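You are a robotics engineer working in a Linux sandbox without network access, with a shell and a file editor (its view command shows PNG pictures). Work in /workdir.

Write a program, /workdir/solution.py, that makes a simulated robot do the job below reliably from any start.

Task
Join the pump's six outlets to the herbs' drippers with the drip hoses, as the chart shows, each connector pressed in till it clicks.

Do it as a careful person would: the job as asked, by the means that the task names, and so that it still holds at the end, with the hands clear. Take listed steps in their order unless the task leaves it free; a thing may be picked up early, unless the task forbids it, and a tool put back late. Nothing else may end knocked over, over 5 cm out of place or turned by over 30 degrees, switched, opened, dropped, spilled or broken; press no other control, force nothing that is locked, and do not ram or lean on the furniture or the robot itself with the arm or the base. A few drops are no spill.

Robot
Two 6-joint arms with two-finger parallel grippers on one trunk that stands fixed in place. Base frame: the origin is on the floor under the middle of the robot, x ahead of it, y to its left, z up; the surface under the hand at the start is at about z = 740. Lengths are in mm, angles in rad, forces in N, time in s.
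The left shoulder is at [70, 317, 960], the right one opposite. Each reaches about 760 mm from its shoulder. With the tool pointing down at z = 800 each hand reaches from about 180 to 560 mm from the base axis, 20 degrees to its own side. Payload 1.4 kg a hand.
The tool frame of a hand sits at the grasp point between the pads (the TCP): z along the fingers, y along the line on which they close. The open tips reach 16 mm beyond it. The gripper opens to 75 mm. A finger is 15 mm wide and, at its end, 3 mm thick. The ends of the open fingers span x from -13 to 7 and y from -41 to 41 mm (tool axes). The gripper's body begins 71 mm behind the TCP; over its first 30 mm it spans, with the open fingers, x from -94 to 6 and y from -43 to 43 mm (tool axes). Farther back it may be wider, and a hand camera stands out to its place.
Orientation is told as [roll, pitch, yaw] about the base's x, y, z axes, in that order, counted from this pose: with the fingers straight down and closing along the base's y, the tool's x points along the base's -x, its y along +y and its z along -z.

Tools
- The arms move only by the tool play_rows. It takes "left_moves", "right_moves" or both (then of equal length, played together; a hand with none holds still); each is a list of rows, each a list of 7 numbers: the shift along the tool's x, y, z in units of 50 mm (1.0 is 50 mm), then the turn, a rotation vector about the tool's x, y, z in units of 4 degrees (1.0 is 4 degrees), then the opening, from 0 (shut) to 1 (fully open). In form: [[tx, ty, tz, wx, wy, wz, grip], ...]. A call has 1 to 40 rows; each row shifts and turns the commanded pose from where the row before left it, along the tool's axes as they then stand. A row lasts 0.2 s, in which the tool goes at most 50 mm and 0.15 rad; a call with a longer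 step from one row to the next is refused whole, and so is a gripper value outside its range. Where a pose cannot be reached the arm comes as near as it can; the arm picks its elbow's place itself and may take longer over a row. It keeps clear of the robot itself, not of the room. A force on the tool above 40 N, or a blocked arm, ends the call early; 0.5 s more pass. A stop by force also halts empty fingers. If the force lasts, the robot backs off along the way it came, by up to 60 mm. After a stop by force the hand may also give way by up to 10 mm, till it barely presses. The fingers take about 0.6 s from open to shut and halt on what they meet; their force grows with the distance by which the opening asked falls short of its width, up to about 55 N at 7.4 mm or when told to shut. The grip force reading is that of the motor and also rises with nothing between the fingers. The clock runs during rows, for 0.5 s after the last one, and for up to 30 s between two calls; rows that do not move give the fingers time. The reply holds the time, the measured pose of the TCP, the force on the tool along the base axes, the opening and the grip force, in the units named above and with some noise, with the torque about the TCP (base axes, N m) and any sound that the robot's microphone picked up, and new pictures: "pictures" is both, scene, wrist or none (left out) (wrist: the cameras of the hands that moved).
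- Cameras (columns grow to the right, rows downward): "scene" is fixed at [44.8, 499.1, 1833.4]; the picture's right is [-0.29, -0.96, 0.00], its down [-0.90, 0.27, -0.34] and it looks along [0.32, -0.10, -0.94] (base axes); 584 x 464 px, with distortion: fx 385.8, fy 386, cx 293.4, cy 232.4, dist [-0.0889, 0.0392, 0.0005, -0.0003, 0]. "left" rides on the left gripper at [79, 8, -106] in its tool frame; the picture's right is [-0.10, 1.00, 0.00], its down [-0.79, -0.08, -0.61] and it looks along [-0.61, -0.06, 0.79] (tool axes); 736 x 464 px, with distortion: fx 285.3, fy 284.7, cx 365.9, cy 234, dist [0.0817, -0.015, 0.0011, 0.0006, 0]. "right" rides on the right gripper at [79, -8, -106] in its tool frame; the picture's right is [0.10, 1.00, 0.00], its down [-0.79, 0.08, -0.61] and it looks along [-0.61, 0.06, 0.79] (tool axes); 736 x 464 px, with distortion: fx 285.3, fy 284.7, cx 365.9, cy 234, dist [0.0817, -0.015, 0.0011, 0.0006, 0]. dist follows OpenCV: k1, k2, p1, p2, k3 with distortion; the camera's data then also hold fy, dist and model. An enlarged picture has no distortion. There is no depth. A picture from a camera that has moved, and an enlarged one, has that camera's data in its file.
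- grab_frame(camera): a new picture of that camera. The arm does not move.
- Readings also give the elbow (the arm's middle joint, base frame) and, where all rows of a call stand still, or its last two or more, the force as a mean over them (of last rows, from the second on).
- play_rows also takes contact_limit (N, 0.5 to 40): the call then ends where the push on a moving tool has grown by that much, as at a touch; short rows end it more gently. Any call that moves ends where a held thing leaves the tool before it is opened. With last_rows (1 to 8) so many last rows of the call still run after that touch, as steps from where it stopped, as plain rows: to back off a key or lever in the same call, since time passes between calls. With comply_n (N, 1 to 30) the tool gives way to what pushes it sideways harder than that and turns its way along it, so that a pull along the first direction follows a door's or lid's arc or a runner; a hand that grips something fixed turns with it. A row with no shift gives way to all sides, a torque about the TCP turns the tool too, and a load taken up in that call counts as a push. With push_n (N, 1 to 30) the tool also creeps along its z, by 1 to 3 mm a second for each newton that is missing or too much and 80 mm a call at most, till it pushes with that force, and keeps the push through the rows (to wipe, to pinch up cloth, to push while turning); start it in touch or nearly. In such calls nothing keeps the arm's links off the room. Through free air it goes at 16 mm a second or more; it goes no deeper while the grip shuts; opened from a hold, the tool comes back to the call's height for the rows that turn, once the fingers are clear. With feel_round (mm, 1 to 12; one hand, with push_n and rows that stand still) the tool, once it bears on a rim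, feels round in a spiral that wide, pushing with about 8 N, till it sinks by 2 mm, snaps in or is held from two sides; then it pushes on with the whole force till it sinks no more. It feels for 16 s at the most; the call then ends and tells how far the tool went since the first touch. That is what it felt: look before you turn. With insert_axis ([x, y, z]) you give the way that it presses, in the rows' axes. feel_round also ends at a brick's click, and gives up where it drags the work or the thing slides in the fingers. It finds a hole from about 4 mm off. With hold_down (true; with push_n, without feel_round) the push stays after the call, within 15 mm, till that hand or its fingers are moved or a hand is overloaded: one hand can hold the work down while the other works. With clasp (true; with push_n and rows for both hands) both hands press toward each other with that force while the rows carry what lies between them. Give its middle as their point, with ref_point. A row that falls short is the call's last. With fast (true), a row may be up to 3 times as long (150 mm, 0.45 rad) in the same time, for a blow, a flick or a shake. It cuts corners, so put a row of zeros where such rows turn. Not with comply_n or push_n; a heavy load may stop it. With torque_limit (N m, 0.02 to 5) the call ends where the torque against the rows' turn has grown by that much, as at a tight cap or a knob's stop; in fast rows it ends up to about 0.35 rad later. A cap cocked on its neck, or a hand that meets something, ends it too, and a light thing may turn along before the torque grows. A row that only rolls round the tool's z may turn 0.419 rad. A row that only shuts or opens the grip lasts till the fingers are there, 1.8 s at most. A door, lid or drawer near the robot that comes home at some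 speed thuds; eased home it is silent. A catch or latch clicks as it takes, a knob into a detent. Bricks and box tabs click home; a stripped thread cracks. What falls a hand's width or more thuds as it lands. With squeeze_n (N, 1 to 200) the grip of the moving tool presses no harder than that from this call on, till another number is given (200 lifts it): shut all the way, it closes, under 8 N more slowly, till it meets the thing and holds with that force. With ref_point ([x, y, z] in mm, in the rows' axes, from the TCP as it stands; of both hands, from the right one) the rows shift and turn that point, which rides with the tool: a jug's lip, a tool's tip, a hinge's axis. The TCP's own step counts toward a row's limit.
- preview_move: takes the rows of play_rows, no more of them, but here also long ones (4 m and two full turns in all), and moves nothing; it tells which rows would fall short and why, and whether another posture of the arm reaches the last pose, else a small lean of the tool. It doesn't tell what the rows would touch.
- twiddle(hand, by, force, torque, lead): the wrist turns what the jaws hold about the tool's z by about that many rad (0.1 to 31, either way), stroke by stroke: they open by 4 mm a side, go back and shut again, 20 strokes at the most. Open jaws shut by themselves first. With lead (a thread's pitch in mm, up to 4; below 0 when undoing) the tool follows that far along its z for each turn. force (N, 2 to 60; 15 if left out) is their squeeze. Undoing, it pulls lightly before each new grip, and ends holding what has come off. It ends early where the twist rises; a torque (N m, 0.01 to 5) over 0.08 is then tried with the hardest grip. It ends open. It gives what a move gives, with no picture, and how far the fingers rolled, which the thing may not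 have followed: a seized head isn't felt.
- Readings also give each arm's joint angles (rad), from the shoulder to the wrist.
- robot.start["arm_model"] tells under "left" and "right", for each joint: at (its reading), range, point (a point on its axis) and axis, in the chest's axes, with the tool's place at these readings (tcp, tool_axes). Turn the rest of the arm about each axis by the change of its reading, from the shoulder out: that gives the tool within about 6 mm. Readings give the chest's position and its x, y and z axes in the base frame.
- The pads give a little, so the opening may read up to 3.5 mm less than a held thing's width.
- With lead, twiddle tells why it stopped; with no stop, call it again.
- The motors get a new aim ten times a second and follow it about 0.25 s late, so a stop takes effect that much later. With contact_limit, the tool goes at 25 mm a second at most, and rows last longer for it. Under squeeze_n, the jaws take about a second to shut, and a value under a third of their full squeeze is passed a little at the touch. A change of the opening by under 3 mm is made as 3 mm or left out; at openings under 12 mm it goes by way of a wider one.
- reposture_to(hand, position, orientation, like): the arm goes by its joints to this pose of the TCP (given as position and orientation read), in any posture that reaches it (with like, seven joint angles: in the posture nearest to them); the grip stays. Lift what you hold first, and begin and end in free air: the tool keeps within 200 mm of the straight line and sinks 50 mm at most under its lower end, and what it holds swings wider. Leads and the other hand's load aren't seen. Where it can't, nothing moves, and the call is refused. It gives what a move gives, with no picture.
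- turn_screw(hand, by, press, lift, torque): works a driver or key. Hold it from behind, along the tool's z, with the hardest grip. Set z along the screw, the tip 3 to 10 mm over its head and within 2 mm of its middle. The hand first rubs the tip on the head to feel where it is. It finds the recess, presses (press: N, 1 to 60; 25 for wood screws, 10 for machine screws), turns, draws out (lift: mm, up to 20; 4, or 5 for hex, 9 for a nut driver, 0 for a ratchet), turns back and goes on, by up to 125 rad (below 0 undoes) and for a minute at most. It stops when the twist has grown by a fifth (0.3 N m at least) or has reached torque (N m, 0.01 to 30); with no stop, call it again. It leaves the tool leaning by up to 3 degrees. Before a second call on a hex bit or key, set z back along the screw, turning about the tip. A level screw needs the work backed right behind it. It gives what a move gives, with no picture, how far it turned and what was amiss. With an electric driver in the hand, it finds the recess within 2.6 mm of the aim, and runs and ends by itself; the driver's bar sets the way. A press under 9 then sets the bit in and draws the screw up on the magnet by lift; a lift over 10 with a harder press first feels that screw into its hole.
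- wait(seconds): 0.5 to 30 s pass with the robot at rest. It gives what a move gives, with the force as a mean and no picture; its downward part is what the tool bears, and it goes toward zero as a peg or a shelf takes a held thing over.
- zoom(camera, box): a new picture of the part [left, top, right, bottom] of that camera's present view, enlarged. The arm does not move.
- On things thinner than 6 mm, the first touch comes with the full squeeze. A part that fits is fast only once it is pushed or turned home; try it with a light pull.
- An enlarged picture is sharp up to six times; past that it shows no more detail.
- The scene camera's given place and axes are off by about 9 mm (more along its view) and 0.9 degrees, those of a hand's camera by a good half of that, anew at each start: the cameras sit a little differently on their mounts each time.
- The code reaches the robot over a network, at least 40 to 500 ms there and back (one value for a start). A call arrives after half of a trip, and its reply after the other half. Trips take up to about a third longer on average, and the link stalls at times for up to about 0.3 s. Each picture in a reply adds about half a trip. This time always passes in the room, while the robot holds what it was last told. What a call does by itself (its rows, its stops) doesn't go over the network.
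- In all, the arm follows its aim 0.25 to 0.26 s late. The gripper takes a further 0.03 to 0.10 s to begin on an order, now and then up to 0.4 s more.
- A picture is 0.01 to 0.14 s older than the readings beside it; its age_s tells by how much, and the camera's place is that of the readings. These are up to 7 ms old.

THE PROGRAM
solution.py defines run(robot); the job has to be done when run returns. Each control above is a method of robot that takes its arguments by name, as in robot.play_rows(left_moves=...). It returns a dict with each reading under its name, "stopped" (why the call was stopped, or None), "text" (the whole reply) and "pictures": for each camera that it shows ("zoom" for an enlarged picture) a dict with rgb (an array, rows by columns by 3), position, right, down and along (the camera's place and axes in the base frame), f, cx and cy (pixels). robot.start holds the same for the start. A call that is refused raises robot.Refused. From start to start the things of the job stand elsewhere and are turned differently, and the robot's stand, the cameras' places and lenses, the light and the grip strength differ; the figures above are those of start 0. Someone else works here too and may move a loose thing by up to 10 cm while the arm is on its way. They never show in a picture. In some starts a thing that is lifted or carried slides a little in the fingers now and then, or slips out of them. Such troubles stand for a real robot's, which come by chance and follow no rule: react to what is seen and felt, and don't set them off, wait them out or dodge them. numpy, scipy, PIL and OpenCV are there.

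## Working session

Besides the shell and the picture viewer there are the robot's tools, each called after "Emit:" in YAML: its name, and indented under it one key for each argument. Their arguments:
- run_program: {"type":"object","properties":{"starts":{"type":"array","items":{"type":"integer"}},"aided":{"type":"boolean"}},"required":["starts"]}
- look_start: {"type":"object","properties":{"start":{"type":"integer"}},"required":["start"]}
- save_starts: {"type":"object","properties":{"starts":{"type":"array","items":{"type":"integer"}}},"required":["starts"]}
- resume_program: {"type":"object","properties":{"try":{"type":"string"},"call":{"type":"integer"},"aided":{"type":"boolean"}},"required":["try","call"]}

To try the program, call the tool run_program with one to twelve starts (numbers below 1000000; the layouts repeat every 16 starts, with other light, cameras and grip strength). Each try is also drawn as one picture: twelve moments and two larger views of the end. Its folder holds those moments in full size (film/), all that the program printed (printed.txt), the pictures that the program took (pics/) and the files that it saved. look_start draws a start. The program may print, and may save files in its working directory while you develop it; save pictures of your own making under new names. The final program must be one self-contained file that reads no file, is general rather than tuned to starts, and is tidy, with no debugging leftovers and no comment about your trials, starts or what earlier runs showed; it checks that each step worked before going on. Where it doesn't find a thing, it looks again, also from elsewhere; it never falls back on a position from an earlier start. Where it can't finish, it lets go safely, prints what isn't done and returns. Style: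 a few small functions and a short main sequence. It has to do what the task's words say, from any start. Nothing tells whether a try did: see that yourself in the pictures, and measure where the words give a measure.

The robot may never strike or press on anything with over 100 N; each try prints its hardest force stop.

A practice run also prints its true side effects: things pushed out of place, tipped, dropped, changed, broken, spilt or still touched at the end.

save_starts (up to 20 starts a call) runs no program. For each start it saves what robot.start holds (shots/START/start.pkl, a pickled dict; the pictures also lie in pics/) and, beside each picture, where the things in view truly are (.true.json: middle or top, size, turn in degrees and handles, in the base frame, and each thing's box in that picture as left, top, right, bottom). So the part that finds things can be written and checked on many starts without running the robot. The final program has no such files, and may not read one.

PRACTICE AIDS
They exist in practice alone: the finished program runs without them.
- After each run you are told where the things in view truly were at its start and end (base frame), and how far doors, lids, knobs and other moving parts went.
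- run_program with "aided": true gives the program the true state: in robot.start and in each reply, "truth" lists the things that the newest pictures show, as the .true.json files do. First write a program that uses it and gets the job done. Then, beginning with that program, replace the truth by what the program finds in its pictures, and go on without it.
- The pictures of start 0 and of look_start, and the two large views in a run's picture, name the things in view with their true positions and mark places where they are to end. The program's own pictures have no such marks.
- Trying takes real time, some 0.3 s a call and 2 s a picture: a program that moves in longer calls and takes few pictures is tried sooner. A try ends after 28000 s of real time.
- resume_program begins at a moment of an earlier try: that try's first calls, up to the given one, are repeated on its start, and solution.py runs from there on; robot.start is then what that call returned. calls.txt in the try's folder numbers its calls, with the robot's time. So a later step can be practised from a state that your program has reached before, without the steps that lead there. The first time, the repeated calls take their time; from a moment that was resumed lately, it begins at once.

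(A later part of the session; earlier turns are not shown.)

```bash
cd /workdir; sed -n 520,580p dev/job.py; cat dev/sk.py
```

```text
            LOG('TROUBLE', WHAT(), WHERE()); SCN(left.robot)  #D
            failures += 1
            if failures > 9:
                raise
    raise Trouble('a hose takes too many steps')


def look_round(right, left, planter):
    """Calibrate the hand cameras, read the chart and find all sockets."""
    calibrate(right, [(np.array([300 + 25 * (k % 3), -80 - 25 * k, 930]), ori(10, 0)) for k in range(7)])
    calibrate(left, [(np.array([300 - 25 * (k % 3), 560 + 14 * k, 930]), ori(35, 0)) for k in range(7)])
    planter.find(left)
    park(left)


def finish(right, left, planter):
    """Let go of what the hands still hold and move them clear."""
    for _ in range(3):
        with suppress(Trouble):
            if left.held or right.held:
                recover(right, left, planter, tethered=len(planter.plugged) % 2, afresh=True)
            park(right)
            park(left)
            break


def report(planter):
    """Print what is not done."""
    if not planter.pairs:
        print('No outlet is joined to its dripper.')
    if planter.caught:
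        print('One hose is caught in the chart and was left there.')
    for outlet, dripper in sorted(planter.pairs):
        if outlet not in planter.plugged:
            print(f'Outlet {outlet + 1} is not joined to its dripper.')
        elif not {outlet, dripper} <= planter.clicked:
            print(f'Outlet {outlet + 1} is joined, but one of its two clicks was not heard.')


def run(robot):
    right, left, planter = Arm(robot, 'right'), Arm(robot, 'left'), Planter()
    right.other, left.other = left, right
    for _ in range(2):
        try:
            if not planter.plugged:
                look_round(right, left, planter)
                clear_chart(right, left, planter)
            for pot in ORDER:
                join(right, left, planter, *planter.pairs[pot])
            break
        except (Trouble, ValueError, robot.Refused) as trouble:
            print(f'A step has failed: {trouble}.')
        finally:
            finish(right, left, planter)
    report(planter)


# ---- Taking hold of connectors

def calibrate(hand, poses):
    """Find the camera's true place on the hand from the fingertips, and its colour cast from the table."""
    hand.g, hand.offset, wood = 60, np.zeros(3), 0
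    for k, pose in enumerate(poses):
        hand.line(*pose)
        view = hand.zoom(hand.pm + hand.Rm @ CORNER, 33)
        red, green, blue = cv2.split(blur(view.rgb, 0.8))
        wood = np.maximum(wood, red - 0.6 * blue)
        (a, b), thickness = find_fingertips(view, hand.pm, hand.Rm, wood)
        scale = (hand.width + 3.3) / (b[1] - a[1])
        LOG('fingertips', a, b, scale, scale * thickness)  #D
        if k and abs(a[0] - b[0]) < 1.5 and abs(scale - 1) < 0.25 and np.abs(scale * thickness - 3.6).max() < 1:
            hand.offset = CORNER - scale * ((a + b) / 2 - hand.lens.pos) - hand.lens.pos
            hand.tint = np.clip((np.median((red - green)[(red > 90) & (red < 252) & (green > 0.68 * red)]) + 25) / 55, 0.75, 1.2)
            return
    raise Trouble('the fingertips are not to be seen')


def track(hand, face, axis, reach, rad=0.1):
    """Look closely at the connector that is expected here and return its pose."""
    for reach in (reach, reach + 18):
        view = hand.zoom(face - 11 * axis, 20 + reach)
        for guess in align(view, face, axis, reach):
            f, a, score = fit_connector(view, guess, axis, near(face, axis, reach / 2, rad))
            LOG('fit', f, a, 'moved', f - face, round(score, 2)); DRAW(view, f, a, getattr(view, 'dbg', None))  #D
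            if score > 0.4:
                return f, a
    raise Trouble('a connector is not where it was')


def pin_pose(face, axis, tilt, gap=7):
    """Pose in which the fingers stand on the table beside the pin, gap mm before the body."""
    R, t = ori(heading(-axis), tilt), np.radians(tilt)
    ahead = 12.5 * np.cos(t) + (13 + 12.5 * np.sin(t)) * np.tan(np.radians(39) + t) + gap
    return face + ahead * toward(heading(axis)) - 6.3 * UP - R @ CORNER, R


def waist_pose(face, axis, tilt, sense, back):
    """Pose in which the fingers stand beside a lying connector, so far behind its face."""
    R = ori(heading(sense * axis), tilt)
    return face - back * axis - 5 * UP - R @ [1.5, 0, 14], R


def rear_pose(face, axis, side):
    """Pose in which the fingers hold the body from behind."""
    y = unit(side - axis * (axis @ side))
    z = rv(-np.radians(SLANT) * y) @ axis
    R = np.c_[np.cross(y, z), y, z]
    return face - 8.5 * axis - R @ [1.5, 0, 16], R


def reach_down(hand, face, axis, grasp):
    """Bring the open fingers down round a lying connector, looking again on the way."""
    for height, reach in ((70, 35), (18, 10)):
        p, R = grasp(face, axis)
        hand.line(p + height * UP, R)
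        face, axis = track(hand, face, axis, reach, 0.2)
    return face, axis


def touch_down(hand, p, R, beyond):
    """Lower the fingertips till they meet the table, at most so far beyond this pose; gives the hand's height."""
    hand.settle(p + 8 * UP, R, step=6, within=2.5)
    rest = np.clip(hand.force[2], -2, 1)
    with suppress(Trouble):
        while hand.force[2] < rest + 4.5 and hand.p[2] > p[2] - beyond:
            hand.line(hand.p - 2.6 * UP, step=1.4)
    return hand.pm[2]


def pick_pin(hand, face, axis, tilt):
    """Pick up a lying connector by its pin; the hand comes up empty if the connector does not lie flat."""
    def skim(gap, height=2):
        p, R = pin_pose(face, axis, tilt, gap)
        return np.r_[p[:2], floor + height], R
    hand.g = 26
    face, axis = reach_down(hand, face, axis, lambda f, a: pin_pose(f, a, tilt))
    if axis[2] < -0.3:
        hand.rise(110)
        return
    hand.g = 20
    floor = touch_down(hand, *pin_pose(face, axis, tilt), 9)
    hand.line(*skim(7), step=2)
    face, axis = track(hand, face, axis, 5)
    for gap in (7, 11):
        hand.settle(*skim(gap), step=2, within=2)
        hand.grip(9)
        if hand.width < 10.5:
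            break
        hand.grip(16)
    hand.route(skim(gap - 8), skim(gap - 8, -1), step=1.5)
    hand.clasp(face, axis, 'pin')
    hand.line(hand.p + 40 * UP, step=15)


def pick_waist(hand, opening, face, axis, *grasp):
    """Pick up a lying connector from above."""
    hand.g = 28
    face, axis = reach_down(hand, face, axis, lambda f, a: waist_pose(f, a, *grasp))
    hand.g = opening
    touch_down(hand, *waist_pose(face, axis, *grasp), 0)
    hand.clasp(face, axis, 'waist')
    hand.line(hand.p + 40 * UP, step=15)


def take_rear(hand, face, axis, side):
    """Take the body of a connector from behind, looking again on the way."""
    hand.g = 36
    for back, reach in ((70, 50), (30, 12), (0, 5), (0, 5)):
        p, R = rear_pose(face, axis, side)
        hand.settle(p - back * R @ [-0.3, 0, 1], R, step=35 if back > 40 else 10, within=1.5 + back)
        face, axis = track(hand, face, axis, reach)
    hand.clasp(face, axis, 'rear')


def hand_over(right, left):
    """The left hand takes the connector that the right one holds out by its pin."""
    face, axis = right.to_base(*right.held)
    take_rear(left, face, axis, right.Rm[:, 1])
    right.grip(22)
    away = right.p + 25 * axis - 15 * right.R[:, 2]
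    right.route((away, right.R), (away - 50 * right.R[:, 2], right.R), step=20)


# ---- Plugging a connector in

def upright(hand, up, yaw):
    """Orientation in which the held connector points straight down."""
    axis = hand.held[1]
    R = ori(yaw, -np.degrees(np.arctan2(axis[0], axis[2])))
    return rv(np.cross(R @ axis, -up)) @ R


def pin_tip(hand):
    return hand.held[0] + 11 * hand.held[1]


def pin_place(hand):
    return hand.pm + hand.Rm @ pin_tip(hand)


def look_at_pin(hand, mouth):
    """Enlarged picture of the held connector and the socket below it."""
    face, axis = hand.to_base(*hand.held)
    return hand.zoom((face - 10 * axis + mouth) / 2, 13 + 0.4 * np.linalg.norm(face - 10 * axis - mouth))


def pin_shows(hand, view):
    """Whether the end of the held connector's pin is in sight, as orange as its body."""
    face, axis = hand.to_base(*hand.held)
    across = unit(np.cross(view.pos - face, axis))
    pin, body = (plane(face + radius * np.cross(axis, across), axis, across, along, (-0.7, 0, 0.7))
                 for radius, along in ((2.2, (7, 7.5, 8)), (7, (-8, -6, -4))))
    a, b = (view.sample(part).mean((0, 1)) + 3 for part in (pin, body))
    return view.sample(pin, view.orange).mean() > 0.65 and np.linalg.norm(a / a.sum() - b / b.sum()) < 0.145


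def refit(hand, view, slides=(0,)):
    """Note how the connector sits in the fingers; gives what it hides in the picture."""
    face, axis = hand.to_base(*hand.held)
    fits = [fit_connector(view, face + slide * axis, axis, near(face, axis, 2, 0.02), gripped=True) for slide in slides]
    face, axis, score = max(fits, key=lambda fit: fit[2])
    LOG('held', hand.to_tool(face, axis), score); DRAW(view, face, axis)  #D
    if score > 0.25:
        hand.held = hand.to_tool(face, axis)
    return cv2.dilate(silhouette(view, *hand.to_base(*hand.held)), np.ones((7, 7)))


def hover(hand, mouth, R, yaw):
    """Bring the pin over the socket; gives the mouth's place and how the socket looks."""
    up = R[:, 2]
    for height, sweep, enough in ((22, 0, 1), (7, 0, 0.72), (7, 15, 0.62), (7, 24, 0.5)):
        turn = upright(hand, up, yaw)
        p = mouth - turn @ pin_tip(hand)
        if sweep:
            hand.route(*((p + 3 * up + min(sweep, a / 15) * R @ toward(yaw + 90 + a), turn) for a in range(0, 631, 30)), step=8)
        hand.line(p + height * up, turn, step=height)
        view = look_at_pin(hand, mouth)
        hidden = refit(hand, view, (0, -4, 4, 8))
        found, score = find_socket(view, mouth, R, 6, hidden)
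        LOG('socket', mouth, found - mouth, score); RING(view, found, up)  #D
        if score > min(enough, 0.68):
            mouth = found
        if score > enough:
            return mouth, top_patch(view, mouth, R, 50, 0.2, hidden)
    raise Trouble('a socket is not to be seen')


def centre(hand, mouth, up):
    """Let the pin down to just over the mouth, steering it by the readings."""
    for _ in range(9):
        off = pin_place(hand) - mouth
        miss, low = off - up * (up @ off), up @ off < 2
        if low and np.linalg.norm(miss) < 0.6:
            break
        hand.line(hand.p - (0.35 if low else 0.7) * miss + up * np.clip(1.3 - up @ off, -0.3 if low else -2, 0.6))
    LOG('poke from', pin_place(hand) - mouth, hand.force)  #D


class Push:
    """A push on the held connector that keeps its pin on a straight line although the joints give."""

    def __init__(self, hand, up):
        self.hand, self.up, self.q = hand, up, hand.ik(hand.p, hand.R)
        self.stroke, self.load, self.touch = 0, 0, pin_place(hand)
        self.give = GIVE * [(self.height(self.q + dq) - self.height(self.q)) / 1e-4 for dq in 1e-4 * np.eye(6)]

    def height(self, q):
        p, R = self.hand.fk(q)
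        return self.up @ (p + R @ pin_tip(self.hand))

    def sag(self, load):
        """How far the joints give under this load."""
        return self.height(self.q) - self.height(self.q - load * self.give)

    def go(self, stroke, load):
        """Aim so far below the starting point, bracing the joints for the load that is expected."""
        p, R = self.hand.fk(self.q - load * self.give)
        self.hand.line(p + self.up * (self.sag(load) - stroke), R, step=3)
        if self.load < 1.5:
            self.touch = pin_place(self.hand)
        self.stroke, self.load = stroke, max(0, self.hand.force @ self.up - 1)

    def clicks(self, limit):
        """Push on up to this load; tells whether the click was heard."""
        for _ in range(16):
            if self.load < (13 if 'snap' in self.hand.heard else limit):
                self.go(self.stroke + (2.5 if self.load < 20 else 1.5), self.load + np.clip(self.load - 3, -self.load, 2))
        LOG('poke to', limit, round(self.stroke, 1), self.hand.force, self.hand.heard)  #D
        return 'snap' in self.hand.heard

    def wiggle(self):
        """Twist the connector to and fro and press it round in a small circle, which frees a pin that jams."""
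        hand, lever = self.hand, self.hand.pm - pin_place(self.hand)
        def pose(phase):
            twist = rv(0.14 * np.sin(np.radians(2 * phase)) * self.up)
            return hand.p + twist @ lever - lever + 2 * toward(phase), twist @ hand.R
        hand.route(*map(pose, range(30, 361, 30)), (hand.p, hand.R))
        self.load = max(0, hand.force @ self.up - 1)
        LOG('wiggled', hand.force, hand.heard)  #D

    def relax(self):
        for _ in range(5):
            if self.load > 3:
                self.go(self.stroke - max(2, 0.7 * self.sag(self.load)), 0)
        LOG('poke rest', round(self.stroke, 1), self.hand.force)  #D


def seat(hand, push, mouth):
    """Press a pin home till it clicks; between presses, a new grip lets the connector right itself."""
    up = push.up
    for limit in (16, 18, 20, 23, 26, 20, 29):
        if not push.clicks(limit):
            push.wiggle()
            push.clicks(limit)
        push.relax()
        if 'snap' in hand.heard:
            break
        face = hand.to_base(*hand.held)[0]
        face += up * max(up @ (mouth - face), -0.5)
        LOG('regrip above mouth', up @ (hand.to_base(*hand.held)[0] - mouth))  #D
        hand.grip(21)
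        hand.settle(*rear_pose(face, -up, hand.R[:, 1]), step=2, within=1.5)
        hand.clasp(face, -up, 'rear')
        push = Push(hand, up)


def find_hole(hand, mouth, R, yaw):
    """Set the held connector's pin into the socket; gives the push that is under way."""
    up, hand.heard = R[:, 2], ''
    mouth, looks = hover(hand, mouth, R, yaw)
    for _ in range(8):
        centre(hand, mouth, up)
        push = Push(hand, up)
        if push.clicks(8):
            return push
        view, depth = look_at_pin(hand, mouth), up @ (mouth - pin_place(hand))
        if depth > 3 and not pin_shows(hand, view):
            return push
        hidden = refit(hand, view)
        place, score = summit(correlate(*top_patch(view, pin_place(hand), R, 85, 0.2, hidden), *looks))
        LOG('poke missed', push.touch - mouth, pin_place(hand) - mouth, 0.2 * place, score); RING(view, pin_place(hand) + 0.2 * R @ place, up)  #D
        if depth > 5.5 and score < 0.8:
            return push
        if score > (0.75 if np.linalg.norm(0.2 * place) > 3 else 0.5):
            aside = 0.85 * ((push.touch - mouth) @ R + 0.2 * place)
            mouth = mouth + R @ [*aside[:2], up @ (pin_place(hand) - mouth) + min(push.load, 10) / 4]
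        push.go(-5.5, 0)
    raise Trouble('a pin did not find its hole')


def pull_out(hand, up):
    """Draw the held connector out of its socket; where the planter comes along instead, set it down and let go."""
    pull, hand.heard = Push(hand, up), ''
    for stroke in range(4, 25, 4):
        pull.go(-stroke, min(0, hand.force @ up))
        LOG('pull', stroke, hand.force, hand.pm, hand.heard)  #D
    if 'pop' not in hand.heard and hand.force @ up < -5:
        pull.go(0, 0)
        hand.grip(22)
        raise Trouble('a connector does not come out of its socket')
```

```bash
cd /workdir; cat dev/arm.py | sed -n 1,270p
```

```text
"""Join the pump's six outlets to the herbs' drippers as the chart shows.

A connector can only be pressed home when it is held from behind, and it cannot be picked off the table that way. So the
right hand picks each connector up by its pin and holds it out, and the left hand takes it from behind and plugs it in.

A pose is (position, rotation matrix); a connector is (middle of its body's front face, direction of its pin).
Lengths are in mm; yaw and tilt are in degrees.
"""
from contextlib import suppress
from functools import cached_property
from itertools import product

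import cv2
import numpy as np
from scipy.ndimage import gaussian_filter1d
from scipy.optimize import least_squares, linear_sum_assignment
from scipy.spatial.transform import Rotation as Rot

TABLE = 740.0
UP = np.array([0.0, 0.0, 1.0])
DOWN = np.diag([-1.0, 1.0, -1.0])
# In the tool frame: the fingertips' corner on the camera's side; the camera and the corners of the gripper's body.
CORNER = np.array([7.0, 0, 16])
BULK = np.array([(88, 0, -118), (-94, 43, -71), (-94, -43, -71), (6, 43, -71), (6, -43, -71), (-44, 45, -166), (-44, -45, -166)])
# How far each joint gives under load, in rad per N mm.
GIVE = 1e-6 * np.array([3.6, 3.6, 4.2, 50, 50, 50])
# Rings (place along the axis, radius) of a connector's body, pin and collar.
SHAPE = [np.array(part) for part in ([(-24, 6.3), (-23.3, 7), (-0.7, 7), (0, 6.3)],
                                     [(0, 2.5), (8.8, 2.5), (11, 1.7)],
                                     [(-32, 2.8), (-24, 4.0)])]
# The openings that the gripper reads with each kind of hold on a connector.
GIRTH = {'pin': (2.4, 5.5), 'rear': (10, 15), 'waist': (1, 17)}
# The angle between the fingers and a connector that they hold from behind.
SLANT = 18
# How far a hose's free end trails behind a hand that drags it over the table.
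TAUT = 183
# Mouths of the six outlets and the six drippers, each from left to right, in the planter's frame (back, left, up).
SOCKETS = np.array([(0, 100 - 40 * k, 0) for k in range(6)] + [(73.5, 165 - 66 * k, 21.5) for k in range(6)])
# The order in which the pots, counted from the left, get their hoses: a joined hose tends to fall across the next pot.
ORDER = 0, 2, 1, 4, 3, 5


class Trouble(Exception):
    """A step did not work."""


# ---- Geometry

def rv(vector):
    return Rot.from_rotvec(vector).as_matrix()


def rlog(R):
    return Rot.from_matrix(R).as_rotvec()


def unit(vector):
    return np.asarray(vector, float) / np.linalg.norm(vector)


def above(P, height):
    return np.r_[P[:2], TABLE + height]


def heading(vector):
    return np.degrees(np.arctan2(vector[1], vector[0]))


def toward(yaw):
    return rv(np.radians(yaw) * UP)[:, 0]


def ori(yaw, tilt):
    """A hand's orientation: at yaw 0 its camera is on the robot's side; a positive tilt raises the camera."""
    return Rot.from_euler('ZY', [yaw, tilt], degrees=True).as_matrix() @ DOWN


def chance(size):
    """A little noise for a choice, so that a second try goes differently."""
    return np.random.uniform(0, size)


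# ---- Moving the arms

class Kinematics:
    """An arm's joint angles and poses, from the robot's own model of it."""

    def __init__(self, model, chest):
        points, axes, q = np.array(model['point']) + chest, np.array(model['axis']), np.array(model['at'])
        wrist = points[6] + axes[6] * (axes[6] @ (points[5] - points[6]))
        self.sign, self.base = np.sign(axes[0, 2]), np.r_[points[0, :2], points[1, 2]]
        self.shoulder = np.linalg.norm(points[1] - self.base)
        self.links = [np.linalg.norm(link) for link in (points[3] - points[1], points[4] - points[3], wrist - points[4])]
        self.crank = q[1] + q[3] - np.arccos((points[4, 2] - points[3, 2]) / self.links[1])
        self.wrist = np.array(model['tool_axes']) @ (wrist - np.array(model['tcp']) - chest)
        self.low, self.high = np.delete(np.array(model['range']), 2, 0).T

    def fk(self, q):
        slopes, azimuth = np.array([q[1], q[1] + q[2] - self.crank, q[1] + q[2] + q[3]]), rv(UP * self.sign * q[0])
        R = azimuth @ Rot.from_euler('YXZ', [slopes[2], self.sign * (q[4] - np.pi / 2), self.sign * q[5]]).as_matrix()
        wrist = self.base + azimuth @ [self.shoulder + np.sin(slopes) @ self.links, 0, np.cos(slopes) @ self.links]
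        return wrist - R @ self.wrist, R

    def ik(self, p, R):
        upper, fore, last = self.links
        wrist = p + R @ self.wrist - self.base
        azimuth = np.arctan2(wrist[1], wrist[0])
        pitch, yaw, roll = Rot.from_matrix(rv(-UP * azimuth) @ R).as_euler('YXZ')
        pitch %= 2 * np.pi
        r, z = np.hypot(*wrist[:2]) - self.shoulder - last * np.sin(pitch), wrist[2] - last * np.cos(pitch)
        bend = np.arccos(np.clip((r * r + z * z - upper ** 2 - fore ** 2) / (2 * upper * fore), -1, 1))
        lift, elbow = np.arctan2(r, z) - np.arctan2(fore * np.sin(bend), upper + fore * np.cos(bend)), bend + self.crank
        return np.array([self.sign * azimuth, lift, elbow, pitch - lift - elbow, np.pi / 2 + self.sign * yaw, self.sign * roll])

    def margin(self, p, R):
        """How far, in rad, the joints stay from their limits in this pose."""
        q = self.ik(np.asarray(p, float), R)
        return min((q - self.low).min(), (self.high - q).min(), q[2] - self.crank - 0.3)


class Arm(Kinematics):
    """An arm with its commanded pose (p, R) and opening (g), its measured pose (pm, Rm) and the connector that it holds."""

    def __init__(self, robot, name):
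        super().__init__(robot.start['arm_model'][name], np.array(robot.start['chest position']))
        self.robot, self.name, self.other = robot, name, None
        self.read(robot.start)
        self.p, self.R, self.g = self.pm, self.Rm, self.width
        self.lens = View(robot.start['pictures'].get(name) or robot.grab_frame(camera=name)['pictures'][name])
        self.lens.pos, self.lens.R = self.Rm.T @ (self.lens.pos - self.pm), self.Rm.T @ self.lens.R
        self.offset, self.tint = np.zeros(3), 1.0
        self.held, self.part, self.curl, self.heard = None, None, False, ''

    def read(self, reply):
        self.pm = np.array(reply[self.name + '_position'])
        self.Rm = Rot.from_euler('xyz', reply[self.name + '_orientation']).as_matrix() @ DOWN
        self.width, self.force = reply[self.name + '_grip_width'], np.array(reply[self.name + '_force'])

    def row(self, p, R):
        """The row that takes the commanded pose here."""
        row = np.r_[self.R.T @ (p - self.p) / 50, np.degrees(rlog(self.R.T @ R)) / 4, np.clip(self.g / 75, 0, 1)]
        self.p, self.R = p, R
        return row.tolist()

    def take_up_drift(self):
        """Keep the record of the commanded pose near the readings, as small errors add up over many rows."""
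        self.p = self.p + np.clip(0.2 * (self.pm - self.p), -1, 1)
        self.R = rv(np.clip(0.2 * rlog(self.Rm @ self.R.T), -0.003, 0.003)) @ self.R

    def within_reach(self, p, R):
        """This pose, with the hand turned as far as it takes to reach it."""
        for _ in range(40):
            q = self.ik(p, R)
            if self.margin(p, R) > 0.02:
                break
            q[3:] = np.clip(q, self.low + 0.04, self.high - 0.04)[3:]
            q[3] -= 0.03 * (q[2] < self.crank + 0.32)
            R = self.fk(q)[1]
        return p, R

    def route(self, *stops, step=35):
        """Go through the poses in straight lines, or by the joints where a line is out of reach."""
        poses = [(self.p, self.R)]
        for stop in stops:
            stop = self.within_reach(*stop)
            leg = straight(poses[-1], stop, row_count(poses[-1], stop, step))
            if min(self.margin(*pose) for pose in leg) < 0.02 < self.margin(*stop):
                a, b = self.ik(*poses[-1]), self.ik(*stop)
                leg = [self.fk(q) for q in np.linspace(a, b, int(np.abs(b - a).sum() / 0.07) + 2)]
            poses += leg
        play({self: poses[1:]})

    def line(self, p, R=None, step=35):
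        self.route((p, self.R if R is None else R), step=step)

    def room(self, p, R):
        """How far the hand and its camera stay from the robot's own platform and shoulder."""
        x, y, z = (p + BULK @ R.T).T
        return min(np.max([x - 180, z - 890, np.abs(y) - 450], 0).min(), np.hypot(x[0] - self.base[0], y[0] - self.base[1]) - 85)

    def settle(self, p, R=None, step=35, within=0.8):
        """Go to the pose and make up for what the soft joints leave of the way."""
        self.line(p, R, step)
        for gain in (0, 0.5, 0.5):
            if np.linalg.norm(self.pm - p) < within:
                break
            play({self: [(self.p + gain * (p - self.pm) + 0.15 * k * UP, self.R) for k in (1, 2, 3, 2, 1, 0)]})

    def rise(self, height):
        self.line(np.r_[self.p[:2], max(self.p[2], TABLE + height)])

    def clasp(self, face, axis, part):
        """Shut the fingers on this part of a connector."""
        held = self.to_tool(face, axis)
        LOG('clasp', part, held)  #D
        with suppress(Trouble):
            self.grip(0)
        if not GIRTH[part][0] < self.width < GIRTH[part][1]:
            raise Trouble(f'the {self.name} hand missed the {part} of a connector')
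        self.held, self.part = held, part

    def grip(self, g):
        self.g = g
        if g:
            self.held = None
        play({self: [(self.p, self.R)] * 2})

    def look(self):
        return View(self.robot.grab_frame(camera=self.name)['pictures'][self.name], self.Rm @ self.offset, self.tint)

    def zoom(self, P, radius):
        """Enlarged picture of what lies within this radius of P."""
        X = self.Rm.T @ (P - self.pm) - self.offset
        size = np.array(self.lens.rgb.shape[1::-1])
        half = size * np.clip(radius * self.lens.f[1] / ((X - self.lens.pos) @ self.lens.R[:, 2]) / size[1], 1 / 12, 0.45)
        mid = np.clip(self.lens.project(X), half, size - half)
        reply = self.robot.zoom(camera=self.name, box=[int(x) for x in np.r_[mid - half, mid + half]])
        if self.name + '_position' in reply:
            self.read(reply)
        return View(reply['pictures']['zoom'], self.Rm @ self.offset, self.tint)

    def to_tool(self, face, axis):
        return self.Rm.T @ (face - self.pm), self.Rm.T @ axis

    def to_base(self, face, axis):
        return self.pm + self.Rm @ face, self.Rm @ axis


def row_count(a, b, step):
    return int(max(np.linalg.norm(b[0] - a[0]) / step, np.linalg.norm(rlog(a[1].T @ b[1])) / 0.12) - 1e-6) + 1


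def straight(a, b, n):
    turn = rlog(a[1].T @ b[1])
    return [(a[0] + (b[0] - a[0]) * k / n, a[1] @ rv(turn * k / n)) for k in range(1, n + 1)]


def together(goals):
    """Move both hands to their poses at the same time."""
    goals = {hand: hand.within_reach(*goal) for hand, goal in goals.items()}
    n = max(row_count((hand.p, hand.R), goal, 30) for hand, goal in goals.items())
    play({hand: straight((hand.p, hand.R), goal, n) for hand, goal in goals.items()})


def play(plans):
    """Take each hand through its poses; raises Trouble if that is cut short or something is lost on the way."""
    first = next(iter(plans))
    for k in range(0, len(plans[first]), 40):
        moves = {hand.name + '_moves': [hand.row(*pose) for pose in poses[k:k + 40]] for hand, poses in plans.items()}
        try:
            reply = first.robot.play_rows(**moves)
        except first.robot.Refused as refusal:
            reply = {**first.robot.wait(seconds=0.5), 'stopped': str(refusal)}
        trouble = reply['stopped']
        for hand in (first, first.other):
            hand.read(reply)
            hand.heard += str(reply.get('heard') or '')
            if reply['stopped'] or hand in plans and 'hand out of reach' in reply['text']:
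                if np.linalg.norm(hand.pm - hand.p) > 15:
                    trouble = trouble or f'the {hand.name} hand fell short'
                hand.p, hand.R = hand.pm, hand.Rm
            elif hand in plans and np.linalg.norm(hand.p - plans[hand][k][0]) > 60:
                hand.take_up_drift()
            if hand.held and hand.width < GIRTH[hand.part][0]:
                hand.held, trouble = None, f'a connector slipped from the {hand.name} hand'
        if trouble:
            raise Trouble(trouble)
```

```bash
cd /workdir; cat tr.sh lg.sh; cat dev/t51.py; cat dev/dbg.py; ls runs | tail -30
```

```text
#!/bin/bash
for d in /workdir/runs/$1_start*; do echo "== ${d##*start}"; grep -a "TROUBLE\|NOCLICK\|leant\|pop\|CAUGHT \[a\|passed its limit" $d/log.txt | sed 's/advance>//; s/cmd.*w [0-9.]* //; s/stopped in row.*passed its limit//; s/(the readings.*measured one//' | cut -c1-130 | uniq -c -f1 | sed 's/^ *1 //; s/^ *//'; done
#!/bin/bash
# lg.sh run [from [to]] : log without plain moves
awk -v a=${2:-0} -v b=${3:-99999} '{ if (match($0,/^\[[0-9]+\]/)) n=substr($0,2,RLENGTH-2)+0; if (n>=a && n<=b) print }' /workdir/runs/$1/log.txt | grep -av "^\[[0-9]*\] [LR] t .*w [0-9.]*  *$" | grep -av "^\[[0-9]*\]    truth" | grep -av "^  \|^\[[0-9]*\]    at\|^$" | sed 's/array//g; s/np.float64//g; s/  */ /g; s/ out of reach, approached as far as the arm can//' | cut -c1-${W:-230}
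import re,glob,sys,collections
import numpy as np
C=collections.Counter(); D=[]
for f in sorted(sum((glob.glob(f'runs/{r}_start*/log.txt') for r in sys.argv[1:]),[])):
    L=open(f,errors='ignore').read().split('\n'); s=f.split('/')[1]
    for i,l in enumerate(L):
        if '] landing' not in l: continue
        looks=[]; res='?'; lp=None; n0=None; picked=None
        for m in L[i+1:i+200]:
            mm=re.match(r'\[(\d+)\] ([LR]) t \S+ (\d+) cmd \[([^\]]*)\]',m)
            if mm:
                p=np.array(mm[4].split(),float)
                if mm[2]=='L' and picked is None:
                    lp=p
                    if p[2]<870 and int(mm[3])<12 and looks or (abs(p[2]-845)<1 and not looks): looks.append('-')
                if mm[2]=='R' and picked is None and looks and 'recover' not in m: picked=lp
                if mm[2]=='L' and picked is not None and res=='got': res='lifted' if 'short' not in m else 'blocked'; break
                rp=p
            if '] seen' in m and looks: looks[-1]='s'
            if 'clasp pin' in m: res='got'; gap=np.linalg.norm((rp-lp)[:2])
            if 'TROUBLE' in m: res=m.split('TROUBLE')[1][:22]; break
            if '] landing' in m: res='empty'; break
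        C[''.join(looks),res]+=1
        if res in('lifted','blocked'): D.append((round(gap),res,s))
for k,v in sorted(C.items(),key=lambda kv:-kv[1]): print(v,k)
print(sorted(D)[:30]); print(np.percentile([d[0] for d in D],[10,50,90]))


# ---- development hooks
import time as _time
np.set_printoptions(precision=2, suppress=True, linewidth=200)
SCENE = []
_N = [0, None, None]
_LOG = open('log.txt', 'w')
def LOG(*a): print(f'[{_N[0]}]', *a, file=_LOG, flush=True)
def DRAW(v, face, axis, o=None):
    if _N[1] is not v: _N[1], _N[2] = v, np.uint8(v.rgb).copy()
    im = _N[2]; u = unit(np.cross(axis, face - v.pos)); w = np.cross(axis, u); A = np.linspace(0, 2 * np.pi, 30)
    for part in SHAPE:
        for a, r in part[[0, -1]]: cv2.polylines(im, [np.int32(v.project(face + a * axis + r * (np.outer(np.cos(A), u) + np.outer(np.sin(A), w))) * 16)], True, (0, 255, 0), 1, cv2.LINE_AA, 4)
        for sg in (1, -1): cv2.polylines(im, [np.int32(v.project([face + a * axis + sg * r * u for a, r in part]) * 16)], False, (0, 255, 0), 1, cv2.LINE_AA, 4)
    if o is not None:
        for p, d in zip(v.project(v.pos + o[0]), o[1]): cv2.circle(im, tuple(map(int, p.round())), 1, (0, 128, 255) if d else (255, 255, 255), -1)
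    cv2.imwrite(f'd{_N[0]:04d}.jpg', im[:, :, ::-1])
def RING(v, P, up, r=3.3, col=(0, 255, 255)):
    if _N[1] is not v: _N[1], _N[2] = v, np.uint8(v.rgb).copy()
    u = unit(np.cross(up, P - v.pos)); w = np.cross(up, u); A = np.linspace(0, 2 * np.pi, 30)
    cv2.polylines(_N[2], [np.int32(v.project(P + r * (np.outer(np.cos(A), u) + np.outer(np.sin(A), w))) * 16)], True, col, 1, cv2.LINE_AA, 4)
    cv2.imwrite(f'd{_N[0]:04d}.jpg', _N[2][:, :, ::-1])
def szoom(robot, P, half=60):
    if not SCENE: SCENE.append(robot.start['pictures'].get('scene') or robot.grab_frame(camera='scene')['pictures']['scene'])
    c = View(SCENE[0]); u, v = c.project(P); h = half * c.f[0] / np.linalg.norm(P - c.pos)
    try: return robot.zoom(camera='scene', box=[int(max(0, u - h * 1.25)), int(max(0, v - h)), int(min(584, u + h * 1.25)), int(min(464, v + h))])
    except robot.Refused as e: print('szoom', e)
def SCN(robot): szoom(robot, np.array([370, 180, 850]), 260)
def WHAT():
    import sys
    return sys.exc_info()[1]
def WHERE():
    import traceback, sys
    return '>'.join(f.name for f in traceback.extract_tb(sys.exc_info()[2])[1:])
def STATE(left, right, planter):
    import pickle
    pickle.dump(dict(left=(left.offset, left.tint), right=(right.offset, right.tint), planter=planter.__dict__), open('state.pkl', 'wb'))
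class Spy:
    def __init__(s, robot): s._r = robot; s.start = robot.start; s.Refused = robot.Refused; s.arms = {}
    def __getattr__(s, name):
        def call(**kw):
            r = getattr(s._r, name)(**kw); _N[0] += 1
            if name == 'play_rows':
                for n in ('left', 'right'):
                    if n + '_moves' in kw and n in s.arms:
                        a = s.arms[n]; a.read(r)
                        extra = [l for l in r['text'].split('\n') if not l.startswith(('left_', 'right_', 'chest', 'time', 'left joints', 'right joints', 'head pan', 'stops so far')) and l != r['stopped']]
                        LOG(n[0].upper(), 't', r['time'], len(kw[n + '_moves']), 'cmd', a.p.round(1), 'err', (a.pm - a.p).round(1), np.degrees(rlog(a.Rm @ a.R.T)).round(1), 'F', a.force, 'w', a.width, (r['stopped'] or '')[:150], extra or '')
            elif r.get('truth'):
                tt = [(t['centre'], t.get('tilt', 0)) for t in r['truth'] if t['centre'][2] > 755 and 'connector' in t['name']]
                if tt: LOG('   truth', tt)
            return r
        return call
_init = Arm.__init__
def _init2(s, robot, name): _init(s, robot, name); robot.arms[name] = s
Arm.__init__ = _init2
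_run = run
def run(robot):
    np.random.seed(1)
    try: _run(Spy(robot))
    except Exception:
        import traceback; LOG(traceback.format_exc()); print(traceback.format_exc().split("\n")[-2][-100:])
050_start224
050_start226
050_start227
050_start229
050_start230
050_start233
051_start227
051_start242
051_start256
051_start257
051_start258
051_start259
051_start260
051_start264
051_start268
051_start269
051_start274
051_start275
052_start290
052_start291
052_start306
052_start307
052_start322
052_start323
052_start338
052_start339
052_start354
052_start355
052_start370
052_start371
```

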